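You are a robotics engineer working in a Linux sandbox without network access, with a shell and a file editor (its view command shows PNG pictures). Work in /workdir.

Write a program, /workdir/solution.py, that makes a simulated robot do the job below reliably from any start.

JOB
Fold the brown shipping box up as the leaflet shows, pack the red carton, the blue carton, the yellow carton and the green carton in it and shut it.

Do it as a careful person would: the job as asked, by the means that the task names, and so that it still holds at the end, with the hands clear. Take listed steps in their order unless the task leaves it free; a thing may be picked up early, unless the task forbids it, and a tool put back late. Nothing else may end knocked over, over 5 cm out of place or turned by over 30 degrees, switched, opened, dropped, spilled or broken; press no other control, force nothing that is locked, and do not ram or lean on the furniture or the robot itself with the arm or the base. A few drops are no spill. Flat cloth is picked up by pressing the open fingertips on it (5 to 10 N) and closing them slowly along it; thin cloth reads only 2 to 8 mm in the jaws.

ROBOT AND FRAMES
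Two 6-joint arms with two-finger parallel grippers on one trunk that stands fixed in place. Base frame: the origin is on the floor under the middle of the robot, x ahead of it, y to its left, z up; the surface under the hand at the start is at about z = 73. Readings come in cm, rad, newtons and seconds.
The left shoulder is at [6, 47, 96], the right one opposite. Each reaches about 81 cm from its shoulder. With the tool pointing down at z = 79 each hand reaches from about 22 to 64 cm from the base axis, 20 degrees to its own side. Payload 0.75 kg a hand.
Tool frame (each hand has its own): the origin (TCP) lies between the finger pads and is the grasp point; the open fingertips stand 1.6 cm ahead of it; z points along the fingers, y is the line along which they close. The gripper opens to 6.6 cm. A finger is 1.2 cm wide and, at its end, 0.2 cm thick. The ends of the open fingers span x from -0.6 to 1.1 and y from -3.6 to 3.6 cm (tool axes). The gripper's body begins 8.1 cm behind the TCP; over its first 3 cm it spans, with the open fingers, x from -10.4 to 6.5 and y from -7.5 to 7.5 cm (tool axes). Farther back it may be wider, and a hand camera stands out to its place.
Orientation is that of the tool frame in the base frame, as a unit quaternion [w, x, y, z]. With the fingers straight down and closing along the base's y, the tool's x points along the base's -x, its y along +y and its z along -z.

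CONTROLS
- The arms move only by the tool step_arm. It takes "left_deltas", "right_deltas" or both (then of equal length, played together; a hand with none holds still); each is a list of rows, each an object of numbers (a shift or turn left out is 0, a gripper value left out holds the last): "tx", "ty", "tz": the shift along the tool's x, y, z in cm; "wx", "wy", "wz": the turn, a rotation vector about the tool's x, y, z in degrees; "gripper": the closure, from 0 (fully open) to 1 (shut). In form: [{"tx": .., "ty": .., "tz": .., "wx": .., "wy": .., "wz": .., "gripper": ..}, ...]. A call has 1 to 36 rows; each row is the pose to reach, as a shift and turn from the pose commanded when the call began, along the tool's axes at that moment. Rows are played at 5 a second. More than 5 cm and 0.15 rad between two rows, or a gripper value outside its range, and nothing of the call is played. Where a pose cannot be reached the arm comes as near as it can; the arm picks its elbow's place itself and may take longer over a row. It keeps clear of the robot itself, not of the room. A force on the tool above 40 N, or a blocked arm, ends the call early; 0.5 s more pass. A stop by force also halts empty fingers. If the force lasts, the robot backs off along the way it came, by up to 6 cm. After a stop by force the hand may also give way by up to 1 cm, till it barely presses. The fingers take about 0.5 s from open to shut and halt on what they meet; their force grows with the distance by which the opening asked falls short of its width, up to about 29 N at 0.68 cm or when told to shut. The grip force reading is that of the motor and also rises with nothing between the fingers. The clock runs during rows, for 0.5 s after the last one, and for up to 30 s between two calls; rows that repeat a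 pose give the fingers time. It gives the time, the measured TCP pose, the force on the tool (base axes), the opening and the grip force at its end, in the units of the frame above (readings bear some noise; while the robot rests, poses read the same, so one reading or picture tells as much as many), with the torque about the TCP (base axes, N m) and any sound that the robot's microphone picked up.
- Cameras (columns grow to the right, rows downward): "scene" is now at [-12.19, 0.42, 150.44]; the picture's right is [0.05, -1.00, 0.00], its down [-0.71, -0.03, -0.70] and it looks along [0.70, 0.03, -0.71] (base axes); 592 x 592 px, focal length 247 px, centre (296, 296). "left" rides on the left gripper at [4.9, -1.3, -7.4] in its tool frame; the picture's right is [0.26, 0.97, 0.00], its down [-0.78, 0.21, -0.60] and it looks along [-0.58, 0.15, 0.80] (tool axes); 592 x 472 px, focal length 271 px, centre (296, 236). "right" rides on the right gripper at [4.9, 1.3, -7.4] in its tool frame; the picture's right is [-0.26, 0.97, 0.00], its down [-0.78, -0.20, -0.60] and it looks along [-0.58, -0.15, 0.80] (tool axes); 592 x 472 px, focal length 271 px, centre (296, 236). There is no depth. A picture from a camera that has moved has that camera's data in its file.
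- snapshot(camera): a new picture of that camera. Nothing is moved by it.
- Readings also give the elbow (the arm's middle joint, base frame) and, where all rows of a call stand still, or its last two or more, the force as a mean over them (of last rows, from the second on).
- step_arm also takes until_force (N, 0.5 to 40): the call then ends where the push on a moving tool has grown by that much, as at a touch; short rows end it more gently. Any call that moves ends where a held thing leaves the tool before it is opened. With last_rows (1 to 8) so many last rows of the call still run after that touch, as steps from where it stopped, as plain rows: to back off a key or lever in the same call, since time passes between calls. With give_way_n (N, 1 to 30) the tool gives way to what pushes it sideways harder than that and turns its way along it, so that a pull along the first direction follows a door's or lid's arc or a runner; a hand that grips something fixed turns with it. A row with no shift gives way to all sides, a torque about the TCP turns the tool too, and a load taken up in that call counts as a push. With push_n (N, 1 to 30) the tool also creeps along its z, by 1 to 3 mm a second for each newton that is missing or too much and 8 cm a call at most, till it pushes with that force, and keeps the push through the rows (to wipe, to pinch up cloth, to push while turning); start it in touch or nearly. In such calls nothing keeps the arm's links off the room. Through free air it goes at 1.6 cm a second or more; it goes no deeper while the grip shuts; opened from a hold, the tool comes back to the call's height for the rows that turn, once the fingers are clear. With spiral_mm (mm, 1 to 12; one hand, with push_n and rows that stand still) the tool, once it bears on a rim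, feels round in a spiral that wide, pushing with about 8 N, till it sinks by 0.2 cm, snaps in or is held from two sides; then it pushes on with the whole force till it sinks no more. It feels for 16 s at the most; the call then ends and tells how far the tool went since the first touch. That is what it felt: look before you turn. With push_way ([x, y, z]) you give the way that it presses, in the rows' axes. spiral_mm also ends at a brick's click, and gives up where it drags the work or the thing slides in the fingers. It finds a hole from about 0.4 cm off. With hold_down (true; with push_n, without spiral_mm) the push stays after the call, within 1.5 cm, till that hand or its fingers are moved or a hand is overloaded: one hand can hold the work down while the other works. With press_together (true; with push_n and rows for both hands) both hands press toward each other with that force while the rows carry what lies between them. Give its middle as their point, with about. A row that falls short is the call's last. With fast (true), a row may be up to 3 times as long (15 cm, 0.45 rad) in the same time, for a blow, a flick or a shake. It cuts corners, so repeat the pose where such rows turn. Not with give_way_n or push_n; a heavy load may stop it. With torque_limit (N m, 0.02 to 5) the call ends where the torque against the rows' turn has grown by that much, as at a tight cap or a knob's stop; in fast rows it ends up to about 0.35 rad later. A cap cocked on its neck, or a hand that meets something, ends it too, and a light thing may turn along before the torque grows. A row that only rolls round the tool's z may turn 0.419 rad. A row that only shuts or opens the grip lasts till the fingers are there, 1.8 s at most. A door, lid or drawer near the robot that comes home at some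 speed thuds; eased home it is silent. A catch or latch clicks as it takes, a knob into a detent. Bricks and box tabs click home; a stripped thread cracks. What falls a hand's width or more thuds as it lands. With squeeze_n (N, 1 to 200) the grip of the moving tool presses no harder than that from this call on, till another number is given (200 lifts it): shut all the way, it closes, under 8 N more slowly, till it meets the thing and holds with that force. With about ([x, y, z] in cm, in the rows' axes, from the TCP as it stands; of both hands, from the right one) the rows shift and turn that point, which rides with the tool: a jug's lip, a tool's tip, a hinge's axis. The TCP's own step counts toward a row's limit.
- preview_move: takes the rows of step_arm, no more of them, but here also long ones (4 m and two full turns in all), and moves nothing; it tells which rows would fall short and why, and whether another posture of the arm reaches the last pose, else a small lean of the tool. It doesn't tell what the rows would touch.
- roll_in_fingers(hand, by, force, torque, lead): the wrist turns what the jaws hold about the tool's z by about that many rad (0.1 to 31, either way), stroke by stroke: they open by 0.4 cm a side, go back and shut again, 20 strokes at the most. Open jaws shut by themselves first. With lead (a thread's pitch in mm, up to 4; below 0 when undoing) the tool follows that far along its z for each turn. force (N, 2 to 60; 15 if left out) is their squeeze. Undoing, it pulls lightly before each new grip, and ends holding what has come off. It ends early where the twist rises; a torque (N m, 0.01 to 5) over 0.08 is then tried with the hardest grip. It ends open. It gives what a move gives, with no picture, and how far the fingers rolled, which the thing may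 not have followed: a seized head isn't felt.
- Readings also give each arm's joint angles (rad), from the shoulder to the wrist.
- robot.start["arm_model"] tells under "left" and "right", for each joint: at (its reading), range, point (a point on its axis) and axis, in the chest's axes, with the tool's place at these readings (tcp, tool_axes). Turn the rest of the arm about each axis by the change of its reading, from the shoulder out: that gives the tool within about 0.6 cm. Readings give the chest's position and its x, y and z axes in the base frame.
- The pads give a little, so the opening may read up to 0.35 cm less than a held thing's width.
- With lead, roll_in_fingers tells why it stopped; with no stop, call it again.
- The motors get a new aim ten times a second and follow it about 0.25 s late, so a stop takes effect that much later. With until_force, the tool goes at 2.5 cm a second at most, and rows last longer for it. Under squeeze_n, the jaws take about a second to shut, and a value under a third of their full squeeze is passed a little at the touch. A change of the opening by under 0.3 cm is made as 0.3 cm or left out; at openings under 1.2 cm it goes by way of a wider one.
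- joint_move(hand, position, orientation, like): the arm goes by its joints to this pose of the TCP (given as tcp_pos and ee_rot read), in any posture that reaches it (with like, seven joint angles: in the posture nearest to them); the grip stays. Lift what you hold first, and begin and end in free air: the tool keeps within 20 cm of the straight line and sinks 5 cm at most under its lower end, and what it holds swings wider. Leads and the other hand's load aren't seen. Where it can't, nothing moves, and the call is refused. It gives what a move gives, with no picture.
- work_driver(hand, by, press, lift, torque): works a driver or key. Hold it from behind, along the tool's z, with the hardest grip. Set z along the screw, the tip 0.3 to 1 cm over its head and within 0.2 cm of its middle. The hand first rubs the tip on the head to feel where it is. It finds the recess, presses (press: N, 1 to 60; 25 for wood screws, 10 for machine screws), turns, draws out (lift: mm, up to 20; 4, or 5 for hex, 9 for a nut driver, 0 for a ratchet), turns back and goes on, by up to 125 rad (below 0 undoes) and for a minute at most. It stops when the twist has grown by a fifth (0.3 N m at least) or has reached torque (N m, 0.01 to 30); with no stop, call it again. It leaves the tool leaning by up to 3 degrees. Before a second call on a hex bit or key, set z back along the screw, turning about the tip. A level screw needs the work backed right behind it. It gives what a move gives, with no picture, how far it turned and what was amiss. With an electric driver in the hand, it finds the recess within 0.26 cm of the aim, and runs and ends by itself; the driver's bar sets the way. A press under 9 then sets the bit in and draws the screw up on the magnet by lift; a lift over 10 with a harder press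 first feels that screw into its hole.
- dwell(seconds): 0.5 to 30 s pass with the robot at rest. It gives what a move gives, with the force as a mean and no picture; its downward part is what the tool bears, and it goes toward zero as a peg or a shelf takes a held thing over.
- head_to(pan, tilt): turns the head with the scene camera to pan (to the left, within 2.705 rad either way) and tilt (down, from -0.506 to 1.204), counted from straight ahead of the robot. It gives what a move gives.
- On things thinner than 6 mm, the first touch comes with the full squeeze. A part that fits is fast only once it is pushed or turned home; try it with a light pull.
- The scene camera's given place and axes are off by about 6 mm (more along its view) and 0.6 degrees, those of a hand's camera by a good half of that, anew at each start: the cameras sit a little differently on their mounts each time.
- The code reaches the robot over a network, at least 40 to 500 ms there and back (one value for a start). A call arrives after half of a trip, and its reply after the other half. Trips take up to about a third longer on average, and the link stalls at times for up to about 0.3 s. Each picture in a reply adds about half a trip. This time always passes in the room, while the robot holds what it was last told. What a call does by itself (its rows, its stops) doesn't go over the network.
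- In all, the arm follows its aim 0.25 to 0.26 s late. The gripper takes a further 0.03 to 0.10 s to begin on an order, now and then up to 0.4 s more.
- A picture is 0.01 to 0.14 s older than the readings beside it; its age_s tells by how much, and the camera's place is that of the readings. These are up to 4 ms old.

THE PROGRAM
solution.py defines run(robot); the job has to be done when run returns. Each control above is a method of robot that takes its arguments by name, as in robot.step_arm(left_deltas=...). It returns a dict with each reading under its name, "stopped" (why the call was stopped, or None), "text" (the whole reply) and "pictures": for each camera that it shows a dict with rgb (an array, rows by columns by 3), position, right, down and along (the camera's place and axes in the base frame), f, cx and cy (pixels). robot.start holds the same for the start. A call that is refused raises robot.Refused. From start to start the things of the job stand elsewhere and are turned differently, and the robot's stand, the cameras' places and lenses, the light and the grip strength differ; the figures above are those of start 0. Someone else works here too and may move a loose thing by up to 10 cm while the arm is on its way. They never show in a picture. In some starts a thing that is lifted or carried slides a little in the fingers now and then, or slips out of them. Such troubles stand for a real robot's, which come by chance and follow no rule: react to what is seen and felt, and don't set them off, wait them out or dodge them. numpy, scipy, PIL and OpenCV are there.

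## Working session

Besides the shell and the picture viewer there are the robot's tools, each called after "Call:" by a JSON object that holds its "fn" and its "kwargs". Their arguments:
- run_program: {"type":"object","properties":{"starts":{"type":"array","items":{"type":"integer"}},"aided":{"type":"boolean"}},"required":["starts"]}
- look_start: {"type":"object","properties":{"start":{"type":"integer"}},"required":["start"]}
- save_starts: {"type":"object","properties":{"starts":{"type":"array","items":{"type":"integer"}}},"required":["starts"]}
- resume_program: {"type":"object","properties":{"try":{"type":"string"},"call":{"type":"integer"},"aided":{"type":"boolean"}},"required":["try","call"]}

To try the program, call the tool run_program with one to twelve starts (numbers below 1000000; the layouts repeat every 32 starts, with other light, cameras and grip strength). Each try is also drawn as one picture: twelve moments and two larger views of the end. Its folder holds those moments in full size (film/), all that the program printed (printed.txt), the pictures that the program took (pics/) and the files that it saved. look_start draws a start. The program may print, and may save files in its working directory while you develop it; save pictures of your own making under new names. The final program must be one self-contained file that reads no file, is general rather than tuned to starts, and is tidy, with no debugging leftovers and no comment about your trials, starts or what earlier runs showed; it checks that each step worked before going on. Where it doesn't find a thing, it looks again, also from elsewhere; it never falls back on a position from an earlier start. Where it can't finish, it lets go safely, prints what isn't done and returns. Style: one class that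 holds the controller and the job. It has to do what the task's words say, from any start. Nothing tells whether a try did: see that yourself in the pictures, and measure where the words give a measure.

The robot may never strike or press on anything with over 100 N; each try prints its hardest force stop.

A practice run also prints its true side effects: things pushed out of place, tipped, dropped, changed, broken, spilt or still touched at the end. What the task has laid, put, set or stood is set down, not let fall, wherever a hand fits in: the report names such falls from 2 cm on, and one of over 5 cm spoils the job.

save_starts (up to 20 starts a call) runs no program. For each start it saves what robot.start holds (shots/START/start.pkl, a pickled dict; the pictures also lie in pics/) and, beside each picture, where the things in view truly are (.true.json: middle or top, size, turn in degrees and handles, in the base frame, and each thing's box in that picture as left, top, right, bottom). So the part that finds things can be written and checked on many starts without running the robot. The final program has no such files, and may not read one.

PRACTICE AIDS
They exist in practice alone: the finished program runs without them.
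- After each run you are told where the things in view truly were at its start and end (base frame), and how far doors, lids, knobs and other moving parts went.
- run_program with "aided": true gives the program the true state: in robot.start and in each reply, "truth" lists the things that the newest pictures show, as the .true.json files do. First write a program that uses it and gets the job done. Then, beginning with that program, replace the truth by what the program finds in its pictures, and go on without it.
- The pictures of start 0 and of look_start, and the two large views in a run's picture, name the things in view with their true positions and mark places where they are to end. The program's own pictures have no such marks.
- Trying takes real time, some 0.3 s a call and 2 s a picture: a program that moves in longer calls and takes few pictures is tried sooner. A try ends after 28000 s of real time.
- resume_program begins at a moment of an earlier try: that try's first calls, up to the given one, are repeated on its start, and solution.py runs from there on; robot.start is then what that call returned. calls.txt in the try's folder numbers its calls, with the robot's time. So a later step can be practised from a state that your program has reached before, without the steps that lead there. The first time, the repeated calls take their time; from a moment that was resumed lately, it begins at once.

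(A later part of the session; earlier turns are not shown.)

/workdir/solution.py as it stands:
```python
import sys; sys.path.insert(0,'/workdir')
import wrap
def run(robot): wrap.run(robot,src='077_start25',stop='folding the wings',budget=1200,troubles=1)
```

```bash
cd /workdir && cat src/6lid.py wrap.py sol.sh lg.sh
```

```text
    # The lid's wings and flap

    def by_faces(self, name, along, style, angle, gap=0, aside=0, away=0, **changed):
        """Jaws astride a panel of the lid that stands at an angle, their tips close to its crease."""
        panel = PANELS[name]
        rotation, shift = panel_frames(self.angles(**changed))["lid"]
        axis, (c, s) = abs(np.cross(panel.out, Z)), cos_sin(angle)
        rising, inward = panel.out * c + Z * s, Z * c - panel.out * s
        point = [*panel.hinge, CARD / 2] + along * axis + (0.4 if gap > 4 else 0.6) * rising - (gap / 2 - aside) * inward
        pose = posed(shift + rotation @ point, -rotation @ rising, rotation @ axis, style, gap)
        return moved(pose, -away * pose.tool[:, 2])

    def lift_lid(self):
        """Creases the back wall, so that the lid stays off the table."""
        self.hold_front(LID_SPOT)
        self.survey(self.rear, y=14)
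        self.fork_up(self.rear, np.array([0, HALF_WIDTH, CARD / 2]), 24.05, -8.3, 6, 2, 90, 25)
        self.expect("back", 26)
        self.expect("lid", 1, 3)

    def fold_in_air(self, name):
        """Folds a wing or the flap of the raised lid by its faces."""
        def wing(style):
            at, start = partial(self.by_faces, name, 2.5, style), self.angle(name) + 40
            return [at(start, 4.6, 0.3, 5), at(start, 4.6, 0.3), *map(at, np.linspace(start, 133, 6)), at(133), at(108),
                    at(85), at(85, 2.5, 1.2), at(85, 2.5, 1.2, 6)]

        def flap(style):
            def at(slope, *rest):
                return self.by_faces(name, 0, style, *rest, back=slope, lid=0)

            slope, start = self.angle("back") + self.angle("lid"), self.angle(name) + 42
            return [at(slope, start, 4.6, 0.3, 5), at(slope, start, 4.6, 0.3), at(slope, start),
                    *(at(*pair) for pair in ((8, 70), (3, 100), (2, 141), (2, 141), (15, 110), (28, 68))),
                    at(28, 68, 3, 1.5), at(28, 68, 3, 1.5, 6)]

        if self.angle("back") + self.angle("lid") < 16:
            self.lift_lid()
        self.hold_front(FOLD_SPOTS[name])
        self.survey(self.rear, "back", y=14)
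        way, options = (flap, styles(0, 15, 30, -15)) if name == "flap" else (wing, styles(30, 40, 20))
        poses = way(self.approach(self.rear, way, options))
        self.go(self.rear, *poses[:2])
        self.go(self.rear, poses[2], poses[2], step=0.5)
        self.expect(name, 70)
        self.go(self.rear, *poses[3:-1], step=1.2, swing=0.08)
        self.go(self.rear, poses[-1])
        self.survey(self.rear, "back", name, y=18)

    def overfold_wing(self, name):
        """Bites a wing flat onto the lid, after which it leans inward enough to pass the side wall."""
        self.hold_front(SWEEP_SPOT)
        self.bite(self.rear, name, 0, WING, 166)
        self.expect(name, 98)
        self.expect("back", 0, 2)
        self.expect("lid", 0, 2)
        self.survey(self.rear, "back", name, y=18)

    # The cartons

    def carton_grip(self, hold, place, up=0, gap=0):
        """The grip on a carton at (x, y, yaw) in the base frame; hold is (turn from its long side, lean, flip)."""
        side = about(Z, place[2] + hold[0])[:, 0]
        return self.to_box(posed(np.array([*place[:2], TABLE + 0.8 + up]), -Z, side, hold[1:], gap))

    def move_carton(self, name, goal, yaws, holds, floor=0):
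        """Carries a carton as low as the card allows to (x, y) in the base frame and sets it down at one of the yaws."""
        (length, width, _), before = CARTONS[name], self.cartons[name]
        hand, card = HANDS[int(before[1] < 0)], self.card_points() - TABLE * Z

        def height(place):
            return card[np.linalg.norm(card[:, :2] - place[:2], axis=1) < length / 2 + 4, 2].max(initial=2.4) + 0.8

        def way(option):
            (hold, yaw), start = option, self.cartons[name]
            end = np.array([*goal, start[2] + (yaw - start[2] + 180) % 360 - 180])
            at, gap = partial(self.carton_grip, hold), JAW if hold[0] else width + 2.2
            release = width + 0.9 if floor else gap
            return [at(start, 9, gap), at(start, 0, gap), at(start),
                    *(at(place, height(place)) for place in np.linspace(start, end, 3 + int(abs(end - start)[:2].sum() / 4))),
                    at(end, floor), at(end, floor, release), at(end, 9, release)]

        options = [(hold, yaw) for hold in holds for yaw in yaws]
        self.travel(hand, way(self.choose(hand, way, options, 0.15))[0])
        if not self.note_cartons(self.snap(hand), [name], 0.75) or np.linalg.norm((self.cartons[name] - before)[:2]) > 4:
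            self.park(hand)
            return self.find_cartons([name])
        poses = way(self.choose(hand, way, options, 0.15))
        self.travel(hand, poses[0])
        self.go(hand, poses[1])
        self.go(hand, poses[2], squeeze_n=16)
        for stretch in (poses[3:4], poses[4:-3], poses[-3:-2]):
            if self.width(hand) > width - 0.6:
                self.go(hand, *stretch, step=1.6)
        if self.width(hand) > width - 0.6:
            self.go(hand, poses[-2], squeeze_n=200)
            self.go(hand, poses[-1])
            if self.note_cartons(self.snap(hand), [name], 0.6):
                return self.park(hand)
        self.let_go(hand)
        self.find_cartons([name])

    def is_aside(self, place, margin=0):
        """Whether a place is out of the area that the folding needs, and in easy reach."""
        x, y = place[:2]
        return not -38 - margin < self.mirror * y < 31 + margin and np.hypot(x - 6, abs(y) - 47) < 52 - margin

    def free_place(self, name):
        """The nearest bit of bare table out of the way, within reach of the hand on a carton's side."""
        shots, here = [self.snap("scene")], self.cartons[name]
        hand, left = HANDS[int(here[1] < 0)], np.sign(here[1])
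        target = self.to_box(Pose(np.array([40, 44 * left, TABLE]), np.eye(3))).tip
        self.take_view(hand, target, target + 36 * Z, (X, -X))
        shots.append(self.snap(hand))
        self.note_cartons(shots[-1], CARTONS)
        ring = np.array([[radius * c, radius * s, 0] for radius in (2, 5, 7) for c, s in map(cos_sin, range(0, 360, 30))])

        def cost(place):
            bare = max(np.mean(self.sample(shot.card, self.view(shot, self.state).project(ring + [*place, TABLE]),
                                           np.zeros((len(ring), 2)), np.zeros(1)) < -0.4) for shot in shots)
            crowd = min(np.linalg.norm(other[:2] - place) for key, other in self.cartons.items() if key != name)
            return np.linalg.norm(place - here[:2]) + 200 * (1 - bare) + 20 * max(0, 12 - crowd)

        places = [np.array([x, y * left]) for x in range(32, 53, 2) for y in range(34, 56, 2)]
        return min((place for place in places if self.is_aside(place, 3)), key=cost)

    def make_room(self):
        def step():
            length, width, _ = CARTONS[name]
            turns = (0, 90, 18, -18, 72, 108) if length == width else (0, 18, -18, 32, -32) + (90,) * (length < 6)
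            holds = [(turn, *style) for turn in turns for style in styles(0, 14, -14, 26, -26, 36, -36, 45, -45)]
            self.move_carton(name, self.free_place(name), self.cartons[name][2] + np.array([0, 50, -50]), holds)

        self.find_cartons(CARTONS)
        for name in sorted(CARTONS, key=lambda name: -abs(self.cartons[name][1])):
            self.until(f"moving the {name} carton aside", lambda: self.is_aside(self.cartons[name]), step)

    def is_packed(self, name):
        """Whether the carton lies in the box, clear of the wings and the flap."""
        (origin, axes), (length, width, _), (x, y, yaw) = self.box_frame(), CARTONS[name], self.cartons[name]
        corners = prism(whole([(length / 2, -width / 2), (length / 2, width / 2)]), 0) @ about(Z, yaw).T
        return (abs((corners + [x, y, TABLE] - origin) @ axes)[:, :2] < (8.2, 6.2)).all()

    def pack(self):
        def step():
            self.observe("scene")
            self.bring(PACK_SPOT, 2)
            self.let_go(*HANDS)
            (origin, axes), (length, width, _), (x, y) = self.box_frame(), CARTONS[name], SLOTS[name]
            holds = [(turn, *style) for style in styles(0, 12, -12, 24, -24) for turn in (0, 90)[:1 + (length == width)]]
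            yaws = bearing(*axes[:2, 0]) + np.arange(0, 360, 90 if length == width else 180)
            self.move_carton(name, (origin + axes @ [x, -self.mirror * y, 0])[:2], yaws, holds, CARD)

        self.bring(PACK_SPOT)
        self.let_go(*HANDS)
        self.find_cartons(CARTONS)
        for name in CARTONS:
            self.until(f"packing the {name} carton", partial(self.is_packed, name), step)

    # Shutting

    def on_lid(self, panel, y, z, **angles):
        rotation, shift = panel_frames(self.angles(**angles))[panel]
        return rotation @ [0, y, z] + shift

    def stand_lid_up(self):
        """Sweeps the lid over the box with a fingertip, which creases it, and lets it spring back upright."""
        def finger(style, back, lid, reach):
            point = self.on_lid("lid", 12.95 + reach, -0.5, back=back, lid=lid)
            under = np.array([0, -0.52, -2.04]) * (reach == LID)
            return posed(point + under, np.array([0, -0.67, -0.74]), X, style, 0)

        def sweep(style):
            poses = [finger(style, *station) for station in (
                (10, 0, LID), (30, 0, LID), (50, 0, LID), (68, 0, LID), (80, 10, 11), (88, 20, 8), (90, 35, 7),
                (90, 48, 7), (90, 58, 7), (90, 66, 7))]
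            return [moved(poses[0], 3 * Y + 6 * Z), moved(poses[0], 3 * Y + Z), *poses]

        def hold(style):
            pose = posed(np.array([0, -7.8 + 0.55, 5.1]), -Z, -Y, style, 5)
            return [moved(pose, 4 * Z - 2 * Y), moved(pose, 0.5 * Z), pose, pressed(pose, 20)]

        self.hold_front(SWEEP_SPOT)
        self.survey(self.rear, "back", y=14)
        style = self.approach(self.rear, sweep, styles(0, 15, -15))
        poses, grip = sweep(style), self.aimed(self.fore)
        self.go(self.fore, pressed(grip, 0), swung(pressed(grip, 3), -8.3 * Y, X, 8), swing=0.03)
        self.go(self.rear, *poses[1:3])
        self.move({self.fore: [pressed(grip, 0), grip], self.rear: poses[3:4]}, swing=0.03)
        self.expect("back", 28, 2)
        self.let_go(self.fore)
        self.go(self.fore, *hold(self.approach(self.fore, hold, styles(45, 38, 30), 0.15)), step=1)
        self.go(self.rear, *poses[4:], step=1)
        self.expect("back", 50)
        self.expect("lid", 36)
        self.go(self.rear, *poses[-2:5:-1], finger(style, 60, 30, 11), finger(style, 45, 25, 13), step=1.2)
        self.go(self.rear, moved(self.aimed(self.rear), 5 * Y + 2 * Z))
        self.let_go(*HANDS)
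        self.survey_lid()

    def survey_lid(self):
        """Measures the back wall and the lid from the side."""
        self.loosen(PLACE, (0.6, 0.6, 2))
        self.observe("scene", "back", "lid")
        self.take_view(self.fore, np.array([0, 5, 6]), np.array([14, -14, 30]), (X - Y, -Y, X))
        if not self.observe(self.fore, "back", "lid"):
            raise RuntimeError("the lid is not seen")
        self.park(self.fore)

    def tuck_lid(self):
        """The fore hand takes the lid's front corner in its jaws, draws it down and tucks the flap in."""
        def corner(style, back, lid, behind, tilt, gap=JAW, down=0):
            c, s = cos_sin(tilt)
            point = self.on_lid("lid", 28.25 - behind, 0, back=back, lid=lid)
            return posed(point - (Y * c + Z * s) * gap / 2, Y * s - Z * c, X, style, gap, -down * Z)

        def tucking(style, lid, flap, reach=2.3, off=0.0):
            angles = {"back": 90, "lid": lid, "flap": flap}
            across = self.on_lid("lid", 24.25, 0, **angles) - self.on_lid("flap", 28.25 + reach, -off, **angles)
            pose = corner(style, 90, lid, 4, bearing(*across[1:]), min(JAW, np.linalg.norm(across)))
            return pose._replace(push=max(0, flap - 71) / 12 * Y)

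        def way(style):
            back, lid = self.angle("back"), self.angle("lid")
            start = moved(corner(style, back, lid, 2, 0), 1.2 * Y)
            return [moved(start, 5 * Z), start,
                    *(moved(corner(style, *station), -lead * Y) for *station, lead in (
                        (65, 42, 2.3, 0, 0), (78, 50, 2.8, 0, 0.3), (87, 58, 3.4, 3, 0.6), (90, 66, 4, 8, 0.6))),
                    tucking(style, 70, 112), tucking(style, 80, 112)]

        def backstop(style, off=0, up=0, force=0):
            return posed(np.array([0, 8.3 + 0.8 + off, 3.2 + up]), -Z, Y, style, 5, -force * Y)

        self.bring(SHUT_SPOT, 1.5)
        self.let_go(*HANDS)
        style = self.approach(self.fore, way, styles(0, 12))
        self.go(self.fore, *way(style)[:-2], step=1.2)
        self.expect("back", 86)
        self.expect("lid", 68)
        behind = partial(backstop, self.choose(self.rear, lambda style: [backstop(style, 3, 4), backstop(style)],
                                               styles(45, 55, 25), 0.15))
        self.travel(self.rear, behind(3, 4))
        self.go(self.rear, behind(1), behind(), step=0.8)
        self.go(self.fore, tucking(style, 69, 71, 2.8, 0.3), step=0.6)
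        flaps = 85, 100, 112
        self.move({self.fore: [tucking(style, 70, flap) for flap in flaps],
                   self.rear: [behind(force=(flap - 71) / 12) for flap in flaps]}, step=0.3, swing=0.04)
        self.go(self.fore, tucking(style, 75, 112), tucking(style, 80, 112), step=0.4)
        self.move({self.fore: [corner(style, 90, 80, 4, 12, JAW, 3)], self.rear: [behind()]}, step=0.5)
        self.go(self.fore, corner(style, 90, 85, 4, 6, JAW, 5), *[corner(style, 90, 90, 4, 3, JAW, 12)] * 4, step=0.5)
        self.move({self.fore: [corner(style, 90, 90, 4, 3), moved(corner(style, 90, 90, 4, 3), 6 * Z)],
                   self.rear: [behind(3, 4)]}, step=0.8)
        for name in ("back", "lid", "flap"):
            self.expect(name, 89, 3)
        self.let_go(*HANDS)
        self.wait(3)
        self.survey_lid()

    # The job

    def fold_side_walls(self):
        self.raise_side_wall("near wall", FLAT_SPOT, partial(self.start_near_wall, cycle((-1.7, -2.3, -1.2))))
        self.raise_side_wall("far wall", WALL_SPOT, self.start_far_wall)

    def fold_ears(self):
        for name in ("near front ear", "far front ear", "near back ear", "far back ear"):
            self.until(f"folding the {name}", lambda: self.angle(name) > 70, partial(self.twist_ear, name), name)

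    def fold_lid_panels(self):
        for name in FOLD_SPOTS:
            self.until(f"folding the {name}", lambda: self.angle(name) > 50, partial(self.fold_in_air, name),
                       "back", name)
        for name in ("near wing", "far wing"):
            self.until(f"bending the {name} in", lambda: self.angle(name) > 86, partial(self.overfold_wing, name),
                       "back", name)

    def shut(self):
        def slope():
            return self.angle("back") + self.angle("lid")

        self.until("shutting the lid", lambda: slope() > 174,
                   lambda: self.stand_lid_up() if slope() < 65 else self.tuck_lid(), "back", "lid", tries=6)

    def stages(self):
        return [("finding the box", self.calibrate), ("making room", self.make_room),
                ("raising the side walls", self.fold_side_walls), ("folding the ears in", self.fold_ears),
                ("rolling the front wall", self.close_front), ("folding the wings and the flap", self.fold_lid_panels),
                ("packing the cartons", self.pack), ("shutting the lid", self.shut)]

    def work(self):
        stages = self.stages()
        try:
            while stages:
                stages[0][1]()
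                stages.pop(0)
            print("The box is folded, packed and shut.")
        except RuntimeError as trouble:
            print(f"Stopped, as {trouble}. Not done: {', '.join(name for name, _ in stages)}.")
        for hand in HANDS:
            try:
                self.let_go(hand)
            except RuntimeError as trouble:
                print(f"The {hand} hand could not be cleared away: {trouble}.")


def run(robot):
    BoxPacker(robot).work()
"""Development wrapper: logs estimates against the truth, saves checkpoints."""
import copy,pickle,sys,time,traceback,os
import numpy as np
import final
from final import *
np.set_printoptions(precision=2,suppress=True,linewidth=200)
SH={'near wall':'nW','far wall':'fW','near front ear':'nfe','far front ear':'ffe','near back ear':'nbe','far back ear':'fbe','front':'fr','top':'top','inner':'in','back':'bk','lid':'lid','flap':'flap','near wing':'nwg','far wing':'fwg'}
def tname(name,m):
    side={'near':'right','far':'left'} if m>0 else {'near':'left','far':'right'}
    w=name.split()
    if w[0] in side: return side[w[0]]+' '+{'wall':'side','wing':'lid wing'}.get(w[1],' '.join(w[1:]))
    return {'front':'front wall','top':'wall top','inner':'inner wall','back':'back wall','lid':'lid','flap':'lid flap'}[name]
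class Proxy:
    def __init__(s,robot,d): s.robot=robot; s.d=d; s.start=robot.start; s.Refused=robot.Refused
    def __getattr__(s,name):
        f=getattr(s.robot,name)
        def call(**k):
            if time.time()-s.d.t0>s.d.budget: raise KeyboardInterrupt
            s.d.n+=1; t=time.time(); r=f(**k); s.d.spent[name]=s.d.spent.get(name,0)+np.array([1,time.time()-t]); s.d.after(name,k,r); return r
        return call
SKIP=('robot','out','marks','file','depth','shots','stop_at','t0','budget','spent','troubles')
class Dev(BoxPacker):
    def __init__(s,robot,src=None):
        s.n=0; s.truth={}; s.marks={}; s.out={}; s.file=open('log.txt','w',buffering=1); s.depth=0; s.stage=0; s.stop_at=None; s.newest={}
        if robot.start['time']>.1:
            old=pickle.load(open(f'/workdir/runs/{src}/marks.pkl','rb'))
            n=max(k for k,v in old['out'].items() if v['time']<=robot.start['time']+.02)
            s.marks={k:v for k,v in old['marks'].items() if k<=n}; s.out={k:v for k,v in old['out'].items() if k<=n}
            s.adrift=set(HANDS); s.__dict__.update(copy.deepcopy(s.marks[n])); s.robot=Proxy(robot,s); s.say(f'resumed {src} at {n} stage {s.stage}')
        else:
            s.take(robot.start); BoxPacker.__init__(s,Proxy(robot,s))
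    def say(s,*a): print(*a); print(*a,file=s.file)
    def note(s,*a): print(' '*s.depth+' '.join(map(str,a)),file=s.file)
    def mark(s):
        s.reading={k:v for k,v in s.reading.items() if k not in('pictures','truth','arm_model')}
        s.marks[s.n]=copy.deepcopy({k:v for k,v in s.__dict__.items() if k not in SKIP and not callable(v)})
    def take(s,r):
        s.newest={t['name'].replace('brown shipping box','').strip() or 'box':t for t in r.get('truth') or []}
        s.truth.update(s.newest)
    def tplace(s):
        b=s.truth['box']; return np.array([b['centre'][0],s.mirror*b['centre'][1],(b['yaw'] if s.mirror>0 else 180-b['yaw'])%360])
    def tangle(s,k): return s.truth.get(tname(k,s.mirror),{}).get('now',np.nan)
    def tstr(s):
        if 'box' not in s.truth: return ''
        return f"{s.tplace()} t{s.truth['box']['tilt']} "+' '.join(f"{SH[k]}={s.tangle(k):.0f}{'' if tname(k,s.mirror) in s.newest else '?'}" for k in CREASES if abs(s.tangle(k))>=1.5)
    def estr(s):
        if 'box' not in s.truth: return f'{s.state[PLACE]} '+' '.join(f'{SH[k]}={s.angle(k):.0f}' for k in CREASES if abs(s.angle(k))>=1.5)
        return f"err {s.state[PLACE]-s.tplace()} "+' '.join(f"{SH[k]}={s.angle(k):.0f}/{s.tangle(k):.0f}" for k in CREASES if abs(s.angle(k)-s.tangle(k))>2.5)
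    def after(s,name,k,r):
        s.take(r); o=f'#{s.n} '
        s.out[s.n]=dict(time=r['time'] if 'time' in r else np.nan,name=name,truth=s.newest,reading={a:b for a,b in r.items() if a not in('pictures','truth','text')},
                        args={a:b for a,b in k.items() if 'deltas' not in a})
        odd=[l for l in r['text'].split('\n') if l and not l.startswith(('time','left_','right_','chest','head','left joints','right joints','truth','stops so far','stopped in'))]
        if name=='snapshot': o+='snap '+k['camera']; odd=[]
        else:
            old=s.reading; s.reading=r
            for h in HANDS:
                if h+'_deltas' in k:
                    p=s.reached(h); o+=f"{h[0].upper()}{len(k[h+'_deltas'])} {p.tip} e{p.tip-s.aimed(h).tip} F{(np.array(r[h+'_contact_force'])@s.box_frame()[1]).round(0)} w{p.gap:.1f}/{r[h+'_finger_force']:.0f} "
            s.reading=old
        s.note(o,'|',s.tstr())
        if odd or r.get('stopped'): s.note('  !!',s.n,(r.get('stopped') or '')[:150],odd)
    def play(s,*a,**k): s.mark(); return BoxPacker.play(s,*a,**k)
    def snap(s,*a): s.mark(); return BoxPacker.snap(s,*a)
    def wait(s,*a): s.mark(); return BoxPacker.wait(s,*a)
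    def match_box(s,shot,state):
        f=BoxPacker.match_box(s,shot,state); s.note(f'  fit {shot.name} {f.support}/{f.conflict} d{f.state[PLACE]-s.state[PLACE]} dq{abs(f.state[:12]-s.state[:12]).max()*57.3:.2f}'); return f
    def accept(s,f): BoxPacker.accept(s,f); s.note('  ->',s.estr())
    def choose(s,hand,way,options,enough=.2,neighbour=None):
        o=BoxPacker.choose(s,hand,way,options,enough,neighbour)
        if not isinstance(o,Pose): s.note('  option',o,round(s.room(hand,way(o),neighbour),2))
        return o
    def spot_carton(s,shot,name):
        o,p=BoxPacker.spot_carton(s,shot,name); t=s.truth.get(name+' carton')
        if p is not None: s.note(f'  {name} {o:.2f} {p}',*([f"true {t['centre']} {t['yaw']} t{t['tilt']}"] if t else []))
        return o,p
    def until(s,aim,done,step,*a,**k):
        def step2():
            if s.stop_at and s.stop_at in aim: raise KeyboardInterrupt
            s.note(f'@@ {s.n} {aim} | {s.estr()}')
            try: step()
            except RuntimeError as e: s.note('TROUBLE',e,[f.name for f in traceback.extract_tb(e.__traceback__) if f.name not in('traced','step2')]); s.troubles-=1; s.say('TROUBLE',e); raise (e if s.troubles>0 else KeyboardInterrupt)
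        return BoxPacker.until(s,aim,done,step2,*a,**k)
    def stages(s):
        def staged(k,name,f):
            def g():
                s.stage=k
                if s.stop_at and s.stop_at in name: raise KeyboardInterrupt
                s.say(f"== {s.n} {name} t={s.reading['time']:.0f} real {time.time()-s.t0:.0f} | {s.tstr()}"); f()
            return name,g
        return [staged(k,*st) for k,st in enumerate(BoxPacker.stages(s))][s.stage:]
    def save(s): s.mark(); pickle.dump(dict(marks=s.marks,out=s.out),open('marks.pkl','wb'))
def trace(name):
    f=getattr(BoxPacker,name)
    def traced(s,*a,**k):
        s.note('>',name,*[x for x in a if isinstance(x,(str,int,float,np.ndarray))]); s.depth+=1
        try: return f(s,*a,**k)
        finally: s.depth-=1
    setattr(Dev,name,traced)
for name in vars(BoxPacker):
    if name in 'ease_wall survey approach hold_down grip_wall slide drag carry bite pinch start_near_wall start_far_wall twist_ear fork_up crease_front roll_front press_front lift_lid fold_in_air overfold_wing move_carton find_cartons stand_lid_up survey_lid tuck_lid let_go free_place'.split(): trace(name)
def run(robot,src=None,stop=None,do=None,budget=3000,troubles=99):
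    d=Dev(robot,src); d.stop_at=stop; d.t0=time.time(); d.budget=budget; d.spent={}; d.troubles=troubles
    try: (do or Dev.work)(d)
    except KeyboardInterrupt: pass
    except Exception: d.say(traceback.format_exc())
    finally: d.say(f'end {d.n} real {time.time()-d.t0:.0f} cpu {time.process_time():.0f} {d.spent} | {d.tstr()} | {d.estr()}'); d.save()
#!/bin/bash
cd /workdir; python3 build.py
printf "import sys; sys.path.insert(0,'/workdir')\nimport wrap\ndef run(robot): wrap.run(robot,$1)\n" > solution.py
#!/bin/bash
# lg.sh run from to
awk -v a=$2 -v b=$3 '{if(match($0,/#[0-9]+/)) n=substr($0,RSTART+1,RLENGTH-1)+0; if(n>=a&&n<=b) print}' /workdir/runs/$1/log.txt | sed -E 's/ +/ /g; s/\[ /[/g; s/ \]/]/g' | cut -c1-${4:-170}
```

Call:
{"fn": "resume_program", "kwargs": {"try": "077_start25", "call": 246, "aided": true}}

```text
start 25: the program ran to its end; ended at 913 s after 146 calls; force stops 1, the hardest at 40 N; side effects: none; picture: runs/078_start25/film.png
truly, at the start (base frame, cm): brown shipping box middle [33.3, -10.3, 73.1], turned -167.0 degrees; red carton middle [27.6, 36.7, 74.2], turned 128.0 degrees; brown shipping box inside top [33.4, -10.4, 73.3], turned -167.0 degrees; blue carton middle [40.2, 16.7, 74.2], turned 78.0 degrees; yellow carton middle [27.1, -48.2, 73.9], turned 104.0 degrees; green carton middle [52.6, -44.4, 74.1], turned 17.0 degrees; brown shipping box lid middle [38.1, -30.3, 73.1], turned to 0.0 degrees (shut 90.0, open 0.0); brown shipping box back wall middle [35.8, -20.6, 73.1], turned to -0.0 degrees (shut 90.0, open 0.0); brown shipping box right lid wing middle [27.4, -33.2, 73.1], turned to 0.0 degrees (shut 90.0, open 0.0); brown shipping box right back ear middle [24.1, -23.3, 73.1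], turned to 0.0 degrees (shut 90.0, open 0.0); brown shipping box lid flap middle [40.3, -39.7, 73.1], turned to 0.0 degrees (shut 90.0, open 0.0); brown shipping box left lid wing middle [48.9, -28.1, 73.1], turned to 0.0 degrees (shut 90.0, open 0.0); brown shipping box left back ear middle [47.5, -17.7, 73.1], turned to 0.0 degrees (shut 90.0, open 0.0); brown shipping box inner wall middle [29.6, 5.3, 73.1], turned to 0.0 degrees (shut 90.0, open 0.0); brown shipping box wall top middle [30.3, 2.7, 73.1], turned to -0.0 degrees (shut 90.0, open 0.0); brown shipping box front wall middle [30.9, 0.0, 73.1], turned to -0.0 degrees (shut 90.0, open 0.0)
truly, at the end (base frame, cm): brown shipping box middle [39.9, 1.5, 73.2], turned 177.0 degrees; red carton middle [27.6, 36.7, 74.2], turned 128.0 degrees; brown shipping box inside top [39.8, 1.4, 73.3], turned 177.0 degrees; blue carton middle [39.8, 34.0, 74.2], turned 78.0 degrees; yellow carton middle [27.1, -48.2, 73.9], turned 104.0 degrees; green carton middle [52.6, -44.4, 74.1], turned 17.0 degrees; brown shipping box wall top middle [40.2, 9.4, 78.0], turned to 88.1 degrees (shut 90.0, open 0.0); brown shipping box lid flap middle [38.4, -28.7, 73.2], turned to 0.3 degrees (shut 90.0, open 0.0); brown shipping box right side middle [30.2, 2.0, 75.6], turned to 89.1 degrees (shut 90.0, open 0.0); brown shipping box inner wall middle [40.2, 9.0, 75.6], turned to 91.1 degrees (shut 90.0, open 0.0); brown shipping box front wall middle [40.2, 9.7, 75.6], turned to 89.4 degrees (shut 90.0, open 0.0); brown shipping box right back ear middle [32.4, -6.4, 75.6], turned to 80.4 degrees (shut 90.0, open 0.0); brown shipping box right front ear middle [33.5, 9.7, 75.6], turned to 89.6 degrees (shut 90.0, open 0.0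); brown shipping box right lid wing middle [27.8, -18.8, 73.2], turned to 0.3 degrees (shut 90.0, open 0.0); brown shipping box left back ear middle [46.5, -6.8, 75.6], turned to 86.4 degrees (shut 90.0, open 0.0); brown shipping box left side middle [49.5, 1.1, 75.6], turned to 89.1 degrees (shut 90.0, open 0.0)
truly, parts that move: brown shipping box lid turns from 90 (shut) to 0 (open) degrees: 0 at the start, -0.2 to 0.4 on the way, -0 at the end; brown shipping box back wall turns from 90 (shut) to 0 (open) degrees: -0 at the start, -0.7 to 8.5 on the way, -0 at the end; brown shipping box right lid wing turns from 90 (shut) to 0 (open) degrees: 0 at the start, 0 to 0.4 on the way, 0.3 at the end; brown shipping box right back ear turns from 90 (shut) to 0 (open) degrees: 0 at the start, -44.7 to 153.9 on the way, 80.4 at the end; brown shipping box lid flap turns from 90 (shut) to 0 (open) degrees: 0 at the start, 0 to 0.5 on the way, 0.3 at the end; brown shipping box left lid wing turns from 90 (shut) to 0 (open) degrees: 0 at the start, 0 to 1.3 on the way, 1.1 at the end; brown shipping box left back ear turns from 90 (shut) to 0 (open) degrees: 0 at the start, -37 to 150.6 on the way, 86.4 at the end; brown shipping box inner wall turns from 90 (shut) to 0 (open) degrees: 0 at the start, 0 to 108.9 on the way, 91.1 at the end
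resumed 077_start25 at 246 stage 2
== 246 raising the side walls t=576 real 0 | [ 38.5   6.2 180. ] t0 nW=86 nfe=-18 nbe=-16 fW=86 ffe=-14 fbe=-14
== 246 folding the ears in t=576 real 0 | [ 38.5   6.2 180. ] t0 nW=86 nfe=-18 nbe=-16 fW=86 ffe=-14 fbe=-14
== 330 rolling the front wall t=780 real 313 | [ 38.    0.6 177. ] t0 nW=87 nfe=80 nbe=80 fW=86 ffe=88 fbe=87
end 392 real 487 cpu 16 {'step_arm': array([119.  , 428.92]), 'snapshot': array([25.  , 31.33]), 'dwell': array([ 2.  , 12.29])} | [ 39.9   1.5 177. ] t0 fr=89 top=88 in=91 nW=89 nfe=90 nbe=80 fW=89 ffe=90? fbe=86 | err [-0.42  0.23  0.62] fr=92/89 nfe=87/90 nbe=85/80 ffe=98/90
```

```bash
cd /workdir && grep -hE "@@|==|TROUBLE|!!|^end" runs/078_start25/log.txt | cut -c1-220; ./lg.sh 078_start25 246 335 150 | grep -E "^ ?#" | grep -v snap | head -70
```

```text
== 246 raising the side walls t=576 real 0 | [ 38.5   6.2 180. ] t0 nW=86 nfe=-18 nbe=-16 fW=86 ffe=-14 fbe=-14
== 246 folding the ears in t=576 real 0 | [ 38.5   6.2 180. ] t0 nW=86 nfe=-18 nbe=-16 fW=86 ffe=-14 fbe=-14
@@ 246 folding the near front ear | err [-0.06  0.34 -0.12] ffe=-0/-14 fbe=0/-14
@@ 260 folding the far front ear | err [-0.43  0.16  0.4 ] nfe=86/80 ffe=-0/-14 fbe=-1/-14
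 @@ 260 moving the box | err [-0.43  0.16  0.4 ] nfe=86/80 ffe=-0/-14 fbe=-1/-14
@@ 290 folding the near back ear | err [-0.33  0.15 -0.  ] nfe=86/80 ffe=94/88 fbe=-1/-14
 @@ 290 moving the box | err [-0.33  0.15 -0.  ] nfe=86/80 ffe=94/88 fbe=-1/-14
@@ 319 folding the far back ear | err [-0.4   0.47  1.13] nfe=87/80 nbe=86/80 ffe=97/88 fbe=-2/-14
== 330 rolling the front wall t=780 real 313 | [ 38.    0.6 177. ] t0 nW=87 nfe=80 nbe=80 fW=86 ffe=88 fbe=87
@@ 330 rolling the front wall | err [-0.38  0.4   0.29] nfe=87/80 nbe=86/80 ffe=97/88
 @@ 330 moving the box | err [-0.38  0.4   0.29] nfe=87/80 nbe=86/80 ffe=97/88
@@ 364 rolling the front wall | err [-0.32  0.24  0.23] fr=43/41 nfe=87/83 nbe=85/80 ffe=99/88
   !! 390  ['heard: click, click']
end 392 real 487 cpu 16 {'step_arm': array([119.  , 428.92]), 'snapshot': array([25.  , 31.33]), 'dwell': array([ 2.  , 12.29])} | [ 39.9   1.5 177. ] t0 fr=89 top=88 in=91 nW=89 nfe=90 nbe=80 fW=89 ffe=90? fbe=86 | err 
 #247 L13 [8.47 -26.43 19.05] e[-0.03 0.02 0.05] F[-5. 3. 1.] w6.6/0 | [38.5 6.2 180.] t0 nW=86 nfe=-18 nbe=-16? fW=86? ffe=-14 fbe=-14?
 #248 R10 [0.02 11.45 8.46] e[0.02 -0.05 -0.17] F[4. 3. 2.] w6.0/0 | [38.5 6.2 180.] t0 nW=86 nfe=-18 nbe=-16 fW=86 ffe=-14? fbe=-14
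 #250 R13 [0.04 11.65 0.3] e[0.04 0.15 -0.34] F[2. 1. 20.] w6.0/0 | [38.5 6.2 180.] t0 nW=86 nfe=-18? nbe=-16 fW=86 ffe=-14? fbe=-14
 #251 L24 [10.94 -11.9 8.05] e[-0.16 0.1 0.05] F[1. -2. 0.] w4.0/0 | [38.5 6.2 180.] t0 nW=86 nfe=-18 nbe=-16 fW=86? ffe=-14? fbe=-14
 #252 L1 [11.07 -11.9 7.59] e[-0.02 0.1 0.12] F[-1. 1. 2.] w4.0/0 | [38.5 6.2 180.] t0 nW=86 nfe=-18 nbe=-16 fW=86? ffe=-14? fbe=-14
 #254 L4 [10.87 -11.99 2.58] e[-0.1 0.04 0.1] F[-1. 1. 2.] w4.0/0 | [38.5 6.2 180.] t0 nW=86 nfe=-18 nbe=-16 fW=86? ffe=-14? fbe=-14
 #255 L3 [10.36 -12.13 2.4] e[0.2 0.06 -0.13] F[7. -5. 2.] w0.2/33 | [38.3 6.2 180.] t0 nW=87 nfe=-4 nbe=-16 fW=86? ffe=-14? fbe=-14
 #256 L35 [7.86 -4.33 2.53] e[0.01 -0.49 -0.12] F[4. -12. 5.] w0.2/34 | [38.3 6.2 180.] t1 nW=90 nfe=154 nbe=-16 fW=86? ffe=-14? fbe=-14
 #257 L13 [5.28 -7.65 2.89] e[-0.1 0.15 0.11] F[-3. 5. -2.] w3.0/0 | [38.4 6.2 180.] t0 nW=87 nfe=80 nbe=-16 fW=86? ffe=-14? fbe=-14
 #258 L3 [5.27 -7.8 7.77] e[-0.11 0. -0.01] F[0. -0. -3.] w3.0/0 | [38.4 6.2 180.] t0 nW=87 nfe=80 nbe=-16 fW=86? ffe=-14? fbe=-14
 #259 L22 [1.12 0.25 23.7] e[0.06 -0.09 -0.16] F[3. -7. -2.] w6.6/0 | [38.4 6.2 180.] t0 nW=87 nfe=80 nbe=-16 fW=86 ffe=-14? fbe=-14
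 #261 R6 [-0.24 12.39 0.42] e[-0.19 0.09 -0.22] F[4. 2. 2.] w6.0/0 | [38.4 6.3 180.] t0 nW=87 nfe=80 nbe=-16 fW=86 ffe=-14? fbe=-14
 #262 R3 [-0.04 14.27 6.17] e[-0. 0.02 -0.15] F[-4. -3. -2.] w6.0/0 | [38.4 6.3 180.] t0 nW=87 nfe=80 nbe=-16 fW=86 ffe=-14? fbe=-14
 #263 L12 [7.78 -26.6 19.11] e[-0.01 0.09 0.11] F[-4. 3. 2.] w6.6/0 | [38.4 6.3 180.] t0 nW=87 nfe=80? nbe=-16 fW=86 ffe=-14? fbe=-14
 #264 R1 [0.02 14.48 7.82] e[0.07 0.23 -0.18] F[0. -0. -2.] w6.0/0 | [38.4 6.3 180.] t0 nW=87 nfe=80? nbe=-16 fW=86 ffe=-14? fbe=-14
 #265 R10 [8.23 39.44 19.03] e[-0.02 0.13 0.03] F[-4. -3. -1.] w6.6/0 | [38.4 6.3 180.] t0 nW=87 nfe=80 nbe=-16? fW=86? ffe=-14 fbe=-14?
 #266 R12 [9.29 2.98 8.09] e[-0.06 -0.02 -0.27] F[2. 5. 1.] w3.9/0 | [38.4 6.3 180.] t0 nW=87 nfe=80 nbe=-16 fW=86 ffe=-14? fbe=-14
 #268 R4 [9.55 3.17 2.28] e[0.2 0.17 -0.07] F[-1. -1. 1.] w3.9/0 | [38.4 6.3 180.] t0 nW=87 nfe=80 nbe=-16 fW=86 ffe=-14? fbe=-14
 #269 R1 [9.41 3.13 2.2] e[0.06 0.13 -0.16] F[-1. -0. 5.] w0.2/33 | [38.6 6.3 180.] t0 nW=89 nfe=80 nbe=-16 fW=86 ffe=-14? fbe=-14
 #270 R4 [8.14 2.76 2.27] e[-0.11 0.07 -0.09] F[4. 5. 2.] w0.2/33 | [39.9 6.5 180.] t0 nW=89 nfe=80 nbe=-16 fW=86 ffe=-14? fbe=-14
 #271 R3 [9.23 3.04 2.22] e[-0.12 0.04 -0.14] F[3. 4. 1.] w4.0/0 | [39.9 6.6 180.] t0 nW=87 nfe=80 nbe=-16 fW=86 ffe=-14? fbe=-14
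 #272 R3 [9.39 4.11 8.34] e[0.04 -0.03 0.09] F[-3. -6. -3.] w4.0/0 | [39.9 6.6 180.] t0 nW=87 nfe=80 nbe=-16 fW=86 ffe=-14? fbe=-14
 #273 R12 [9.22 39.59 19.2] e[0.22 0.09 0.2] F[-3. -2. 0.] w6.6/0 | [39.9 6.6 180.] t0 nW=87 nfe=80 nbe=-16 fW=86? ffe=-14 fbe=-14?
 #274 L12 [1.09 4.45 23.79] e[0.03 0.11 -0.08] F[4. -8. -2.] w6.6/0 | [39.9 6.6 180.] t0 nW=87 nfe=80 nbe=-16 fW=86 ffe=-14? fbe=-14
 #276 L12 [9.4 -26.25 19.03] e[-0.11 0.04 0.03] F[-4. 3. -0.] w6.6/0 | [39.9 6.6 180.] t0 nW=87 nfe=80 nbe=-16 fW=86? ffe=-14 fbe=-14?
 #277 R10 [-0.03 11.57 8.48] e[-0.03 0.07 -0.16] F[3. 4. 2.] w5.9/0 | [39.9 6.6 180.] t0 nW=87 nfe=80 nbe=-16 fW=86 ffe=-14? fbe=-14
 #279 R13 [-0.13 11.43 0.46] e[-0.13 -0.07 -0.18] F[-3. 1. 19.] w5.9/0 | [39.9 6.6 180.] t0 nW=87 nfe=80 nbe=-16 fW=86 ffe=-14? fbe=-14
 #280 L9 [-9.74 -12.06 7.83] e[0.05 0.15 -0.17] F[7. -4. 0.] w3.9/0 | [39.9 6.6 180.] t0 nW=87? nfe=80? nbe=-16 fW=86 ffe=-14 fbe=-14
 #281 L1 [-9.82 -12.01 7.64] e[-0.03 0.2 0.09] F[-2. 0. 2.] w3.9/0 | [39.9 6.6 180.] t0 nW=87? nfe=80? nbe=-16 fW=86 ffe=-14 fbe=-14
 #283 L4 [-9.81 -12.11 2.58] e[-0.01 0.09 0.03] F[-0. 0. 2.] w3.9/0 | [39.9 6.6 180.] t0 nW=87? nfe=80? nbe=-16 fW=86 ffe=-14 fbe=-14
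 #284 L2 [-9.82 -12.05 2.58] e[-0.03 0.15 0.03] F[-2. 2. 10.] w0.2/33 | [39.9 6.6 180.] t0 nW=87? nfe=80? nbe=-16 fW=86 fbe=-14
 #285 L35 [-7.65 -3.47 2.69] e[0.2 0.38 0.04] F[5. -4. 0.] w0.2/33 | [39.9 6.6 180.] t0 nW=87? nfe=80? nbe=-16 fW=87 ffe=153 fbe=-14
 #286 | [39.9 6.6 180.] t0 nW=87? nfe=80? nbe=-16 fW=87 ffe=154 fbe=-14
 #287 L13 [-5.31 -7.69 2.76] e[0.07 0.11 -0.02] F[-5. 5. -2.] w3.0/0 | [39.9 6.6 180.] t0 nW=87? nfe=80 nbe=-16 fW=86 ffe=88 fbe=-14
 #288 L3 [-5.36 -7.78 7.75] e[0.02 0.02 -0.03] F[1. -0. -2.] w3.0/0 | [39.9 6.6 180.] t0 nW=87? nfe=80? nbe=-16 fW=86 ffe=88 fbe=-14
 #289 L22 [1.15 0.39 24.01] e[0.09 0.06 0.15] F[-0. -2. -4.] w6.6/0 | [39.9 6.6 180.] t0 nW=87 nfe=80? nbe=-16 fW=86 ffe=88 fbe=-14
 #291 R6 [-0.02 11.49 0.55] e[-0.12 -0.1 -0.09] F[-1. 0. 1.] w5.9/0 | [39.9 6.6 180.] t0 nW=87 nfe=80? nbe=-16 fW=86 ffe=88 fbe=-14
 #292 R3 [0.09 13.62 6.27] e[-0. 0.07 -0.04] F[-4. -2. -3.] w5.9/0 | [39.9 6.5 180.] t0 nW=87 nfe=80? nbe=-16 fW=86 ffe=88 fbe=-14
 #293 L12 [9.58 -26.28 18.95] e[0.01 -0.03 -0.05] F[-5. 3. 0.] w6.6/0 | [39.9 6.5 180.] t0 nW=87 nfe=80? nbe=-16 fW=86 ffe=88 fbe=-14
 #294 R1 [0.3 13.88 7.65] e[0.2 0.33 -0.35] F[1. -0. -4.] w5.9/0 | [39.9 6.5 180.] t0 nW=87 nfe=80? nbe=-16 fW=86 ffe=88 fbe=-14
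 #295 R10 [9.5 39.92 19.01] e[-0.07 0.17 0.01] F[-4. -3. 0.] w6.6/0 | [39.9 6.5 180.] t0 nW=87 nfe=80 nbe=-16 fW=86? ffe=88 fbe=-14?
 #296 R13 [9.47 3.11 8.25] e[0.12 0.11 -0.1] F[3. 5. 2.] w4.0/0 | [39.9 6.5 180.] t0 nW=87 nfe=80 nbe=-16 fW=86 ffe=88 fbe=-14?
 #298 R4 [9.54 3.14 2.31] e[0.19 0.14 -0.05] F[-0. -1. 2.] w4.0/0 | [39.9 6.5 180.] t0 nW=87 nfe=80 nbe=-16 fW=86 ffe=88 fbe=-14?
 #299 R1 [9.44 3.14 2.21] e[0.09 0.14 -0.14] F[-0. 1. 4.] w0.2/33 | [40. 6.5 180.] t0 nW=89 nfe=80 nbe=-16 fW=86 ffe=88 fbe=-14?
 #300 R9 [11.55 8.63 2.19] e[0.02 -0.04 -0.17] F[-2. -3. 0.] w0.2/33 | [38. 0.7 177.] t0 nW=90 nfe=80 nbe=-16 fW=86 ffe=88 fbe=-14?
 #301 R3 [9.34 2.99 2.17] e[-0.01 -0.01 -0.18] F[-1. -2. -1.] w4.0/0 | [38. 0.7 177.] t0 nW=87 nfe=80 nbe=-16 fW=86 ffe=88 fbe=-14?
 #302 R3 [9.3 4.28 8.19] e[-0.05 0.14 -0.05] F[-2. -6. -3.] w4.0/0 | [38. 0.7 177.] t0 nW=87 nfe=80 nbe=-16 fW=86 ffe=88 fbe=-14
 #303 R11 [5.53 33.83 19.2] e[-0. -0.11 0.2] F[-3. -3. -1.] w6.6/0 | [38. 0.7 177.] t0 nW=87? nfe=80 nbe=-16 fW=86? ffe=88? fbe=-14?
 #304 L21 [0.44 2.94 23.68] e[0.1 0. -0.18] F[4. -7. -1.] w6.6/0 | [38. 0.7 177.] t0 nW=87 nfe=80 nbe=-16 fW=86 ffe=88 fbe=-14
 #306 L21 [9.17 -31.55 19.14] e[-0.13 0.1 0.14] F[-4. 3. -0.] w6.6/0 | [38. 0.7 177.] t0 nW=87? nfe=80 nbe=-16 fW=86? ffe=88? fbe=-14?
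 #307 L8 [0.08 -11.38 8.73] e[0.08 0.12 0.09] F[3. -3. 2.] w6.0/0 | [38. 0.7 177.] t0 nW=87 nfe=80 nbe=-16? fW=86 ffe=88 fbe=-14?
 #309 L13 [0.12 -11.43 0.34] e[0.12 0.07 -0.3] F[4. -3. 20.] w6.0/1 | [38. 0.7 177.] t0 nW=87 nfe=80 nbe=-16? fW=86 ffe=88 fbe=-14?
 #310 R24 [10.64 12. 8.03] e[-0.17 -0.08 0.03] F[3. 5. 2.] w4.0/0 | [38. 0.7 177.] t0 nW=87 nfe=80 nbe=-16 fW=86 ffe=88 fbe=-14?
 #311 R1 [10.77 12.07 7.53] e[-0.04 -0.01 0.04] F[-1. -1. 2.] w4.0/0 | [38. 0.7 177.] t0 nW=87 nfe=80 nbe=-16 fW=86 ffe=88 fbe=-14?
 #313 R4 [10.83 12.02 2.6] e[0.01 -0.05 0.11] F[-2. -2. 2.] w4.0/0 | [38. 0.7 177.] t0 nW=87 nfe=80 nbe=-16 fW=86? ffe=88 fbe=-14?
 #314 R3 [10.25 12.25 2.46] e[0.09 0.07 -0.07] F[3. 6. 2.] w0.2/33 | [37.9 0.6 176.] t0 nW=87 nfe=80 nbe=-4 fW=86? ffe=88 fbe=-14?
 #315 R35 [7.9 3.99 2.67] e[0.05 0.15 0.02] F[3. 7. 1.] w0.2/33 | [37.9 0.6 176.] t0 nW=88 nfe=80 nbe=154 fW=86 ffe=88 fbe=-14?
 #316 R13 [5.43 7.75 2.88] e[0.05 -0.05 0.11] F[-2. -4. -3.] w3.0/0 | [37.9 0.6 176.] t0 nW=87 nfe=80 nbe=81 fW=86? ffe=88 fbe=-14?
 #317 R3 [5.42 7.82 7.79] e[0.04 0.02 0.02] F[1. 0. -3.] w3.0/0 | [37.9 0.6 176.] t0 nW=87 nfe=80 nbe=80 fW=86 ffe=88 fbe=-14?
 #318 R23 [1.12 -0.47 23.82] e[-0.01 0.01 -0.18] F[5. 11. -3.] w6.6/0 | [37.9 0.6 176.] t0 nW=87 nfe=80 nbe=80 fW=86 ffe=88 fbe=-14
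 #320 R12 [-9.86 12.38 7.77] e[0.04 0.18 -0.23] F[1. 1. 1.] w4.0/0 | [37.9 0.6 176.] t0 nW=87 nfe=80 nbe=80? fW=86 ffe=88 fbe=-14
 #321 R1 [-9.76 12.5 7.24] e[0.15 0.3 -0.4] F[6. 8. 0.] w4.0/0 | [37.9 0.6 176.] t0 nW=87 nfe=80 nbe=80? fW=86 ffe=88 fbe=-14
 #323 R4 [-9.76 12.31 2.49] e[0.15 0.11 -0.15] F[1. -0. 2.] w4.0/0 | [37.9 0.6 176.] t0 nW=87? nfe=80 nbe=80? fW=86 ffe=88 fbe=-14
 #324 R2 [-9.87 12.41 2.32] e[0.05 0.21 -0.32] F[-1. -1. 8.] w0.2/33 | [37.9 0.6 176.] t0 nW=87? nfe=80 nbe=80? fW=86 ffe=88 fbe=-2
 #325 R35 [-7.71 3.97 2.54] e[0.14 0.12 -0.2] F[1. 5. 4.] w0.2/33 | [38. 0.6 177.] t0 nW=87 nfe=80 nbe=80 fW=85 ffe=88 fbe=150
 #326 | [38.1 0.6 177.] t0 nW=87 nfe=80 nbe=80 fW=85 ffe=88 fbe=151
 #327 R13 [-5.32 7.86 2.99] e[0.07 0.06 0.11] F[-4. -5. -2.] w3.0/0 | [38. 0.6 177.] t0 nW=87? nfe=80 nbe=80 fW=86 ffe=88 fbe=87
 #328 R3 [-5.57 7.77 7.97] e[-0.18 -0.03 0.1] F[0. 0. -3.] w3.0/0 | [38. 0.6 177.] t0 nW=87 nfe=80 nbe=80 fW=86 ffe=88 fbe=87
 #329 R22 [1.16 -0.49 24.28] e[0.04 -0.01 0.29] F[-0. 2. -4.] w6.6/0 | [38. 0.6 177.] t0 nW=87 nfe=80 nbe=80 fW=86 ffe=88 fbe=87
 #331 L6 [0.09 -11.07 0.32] e[0.05 0.19 -0.31] F[3. -2. 0.] w6.0/0 | [38. 0.5 177.] t0 nW=87 nfe=80 nbe=80 fW=86 ffe=88 fbe=87
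```

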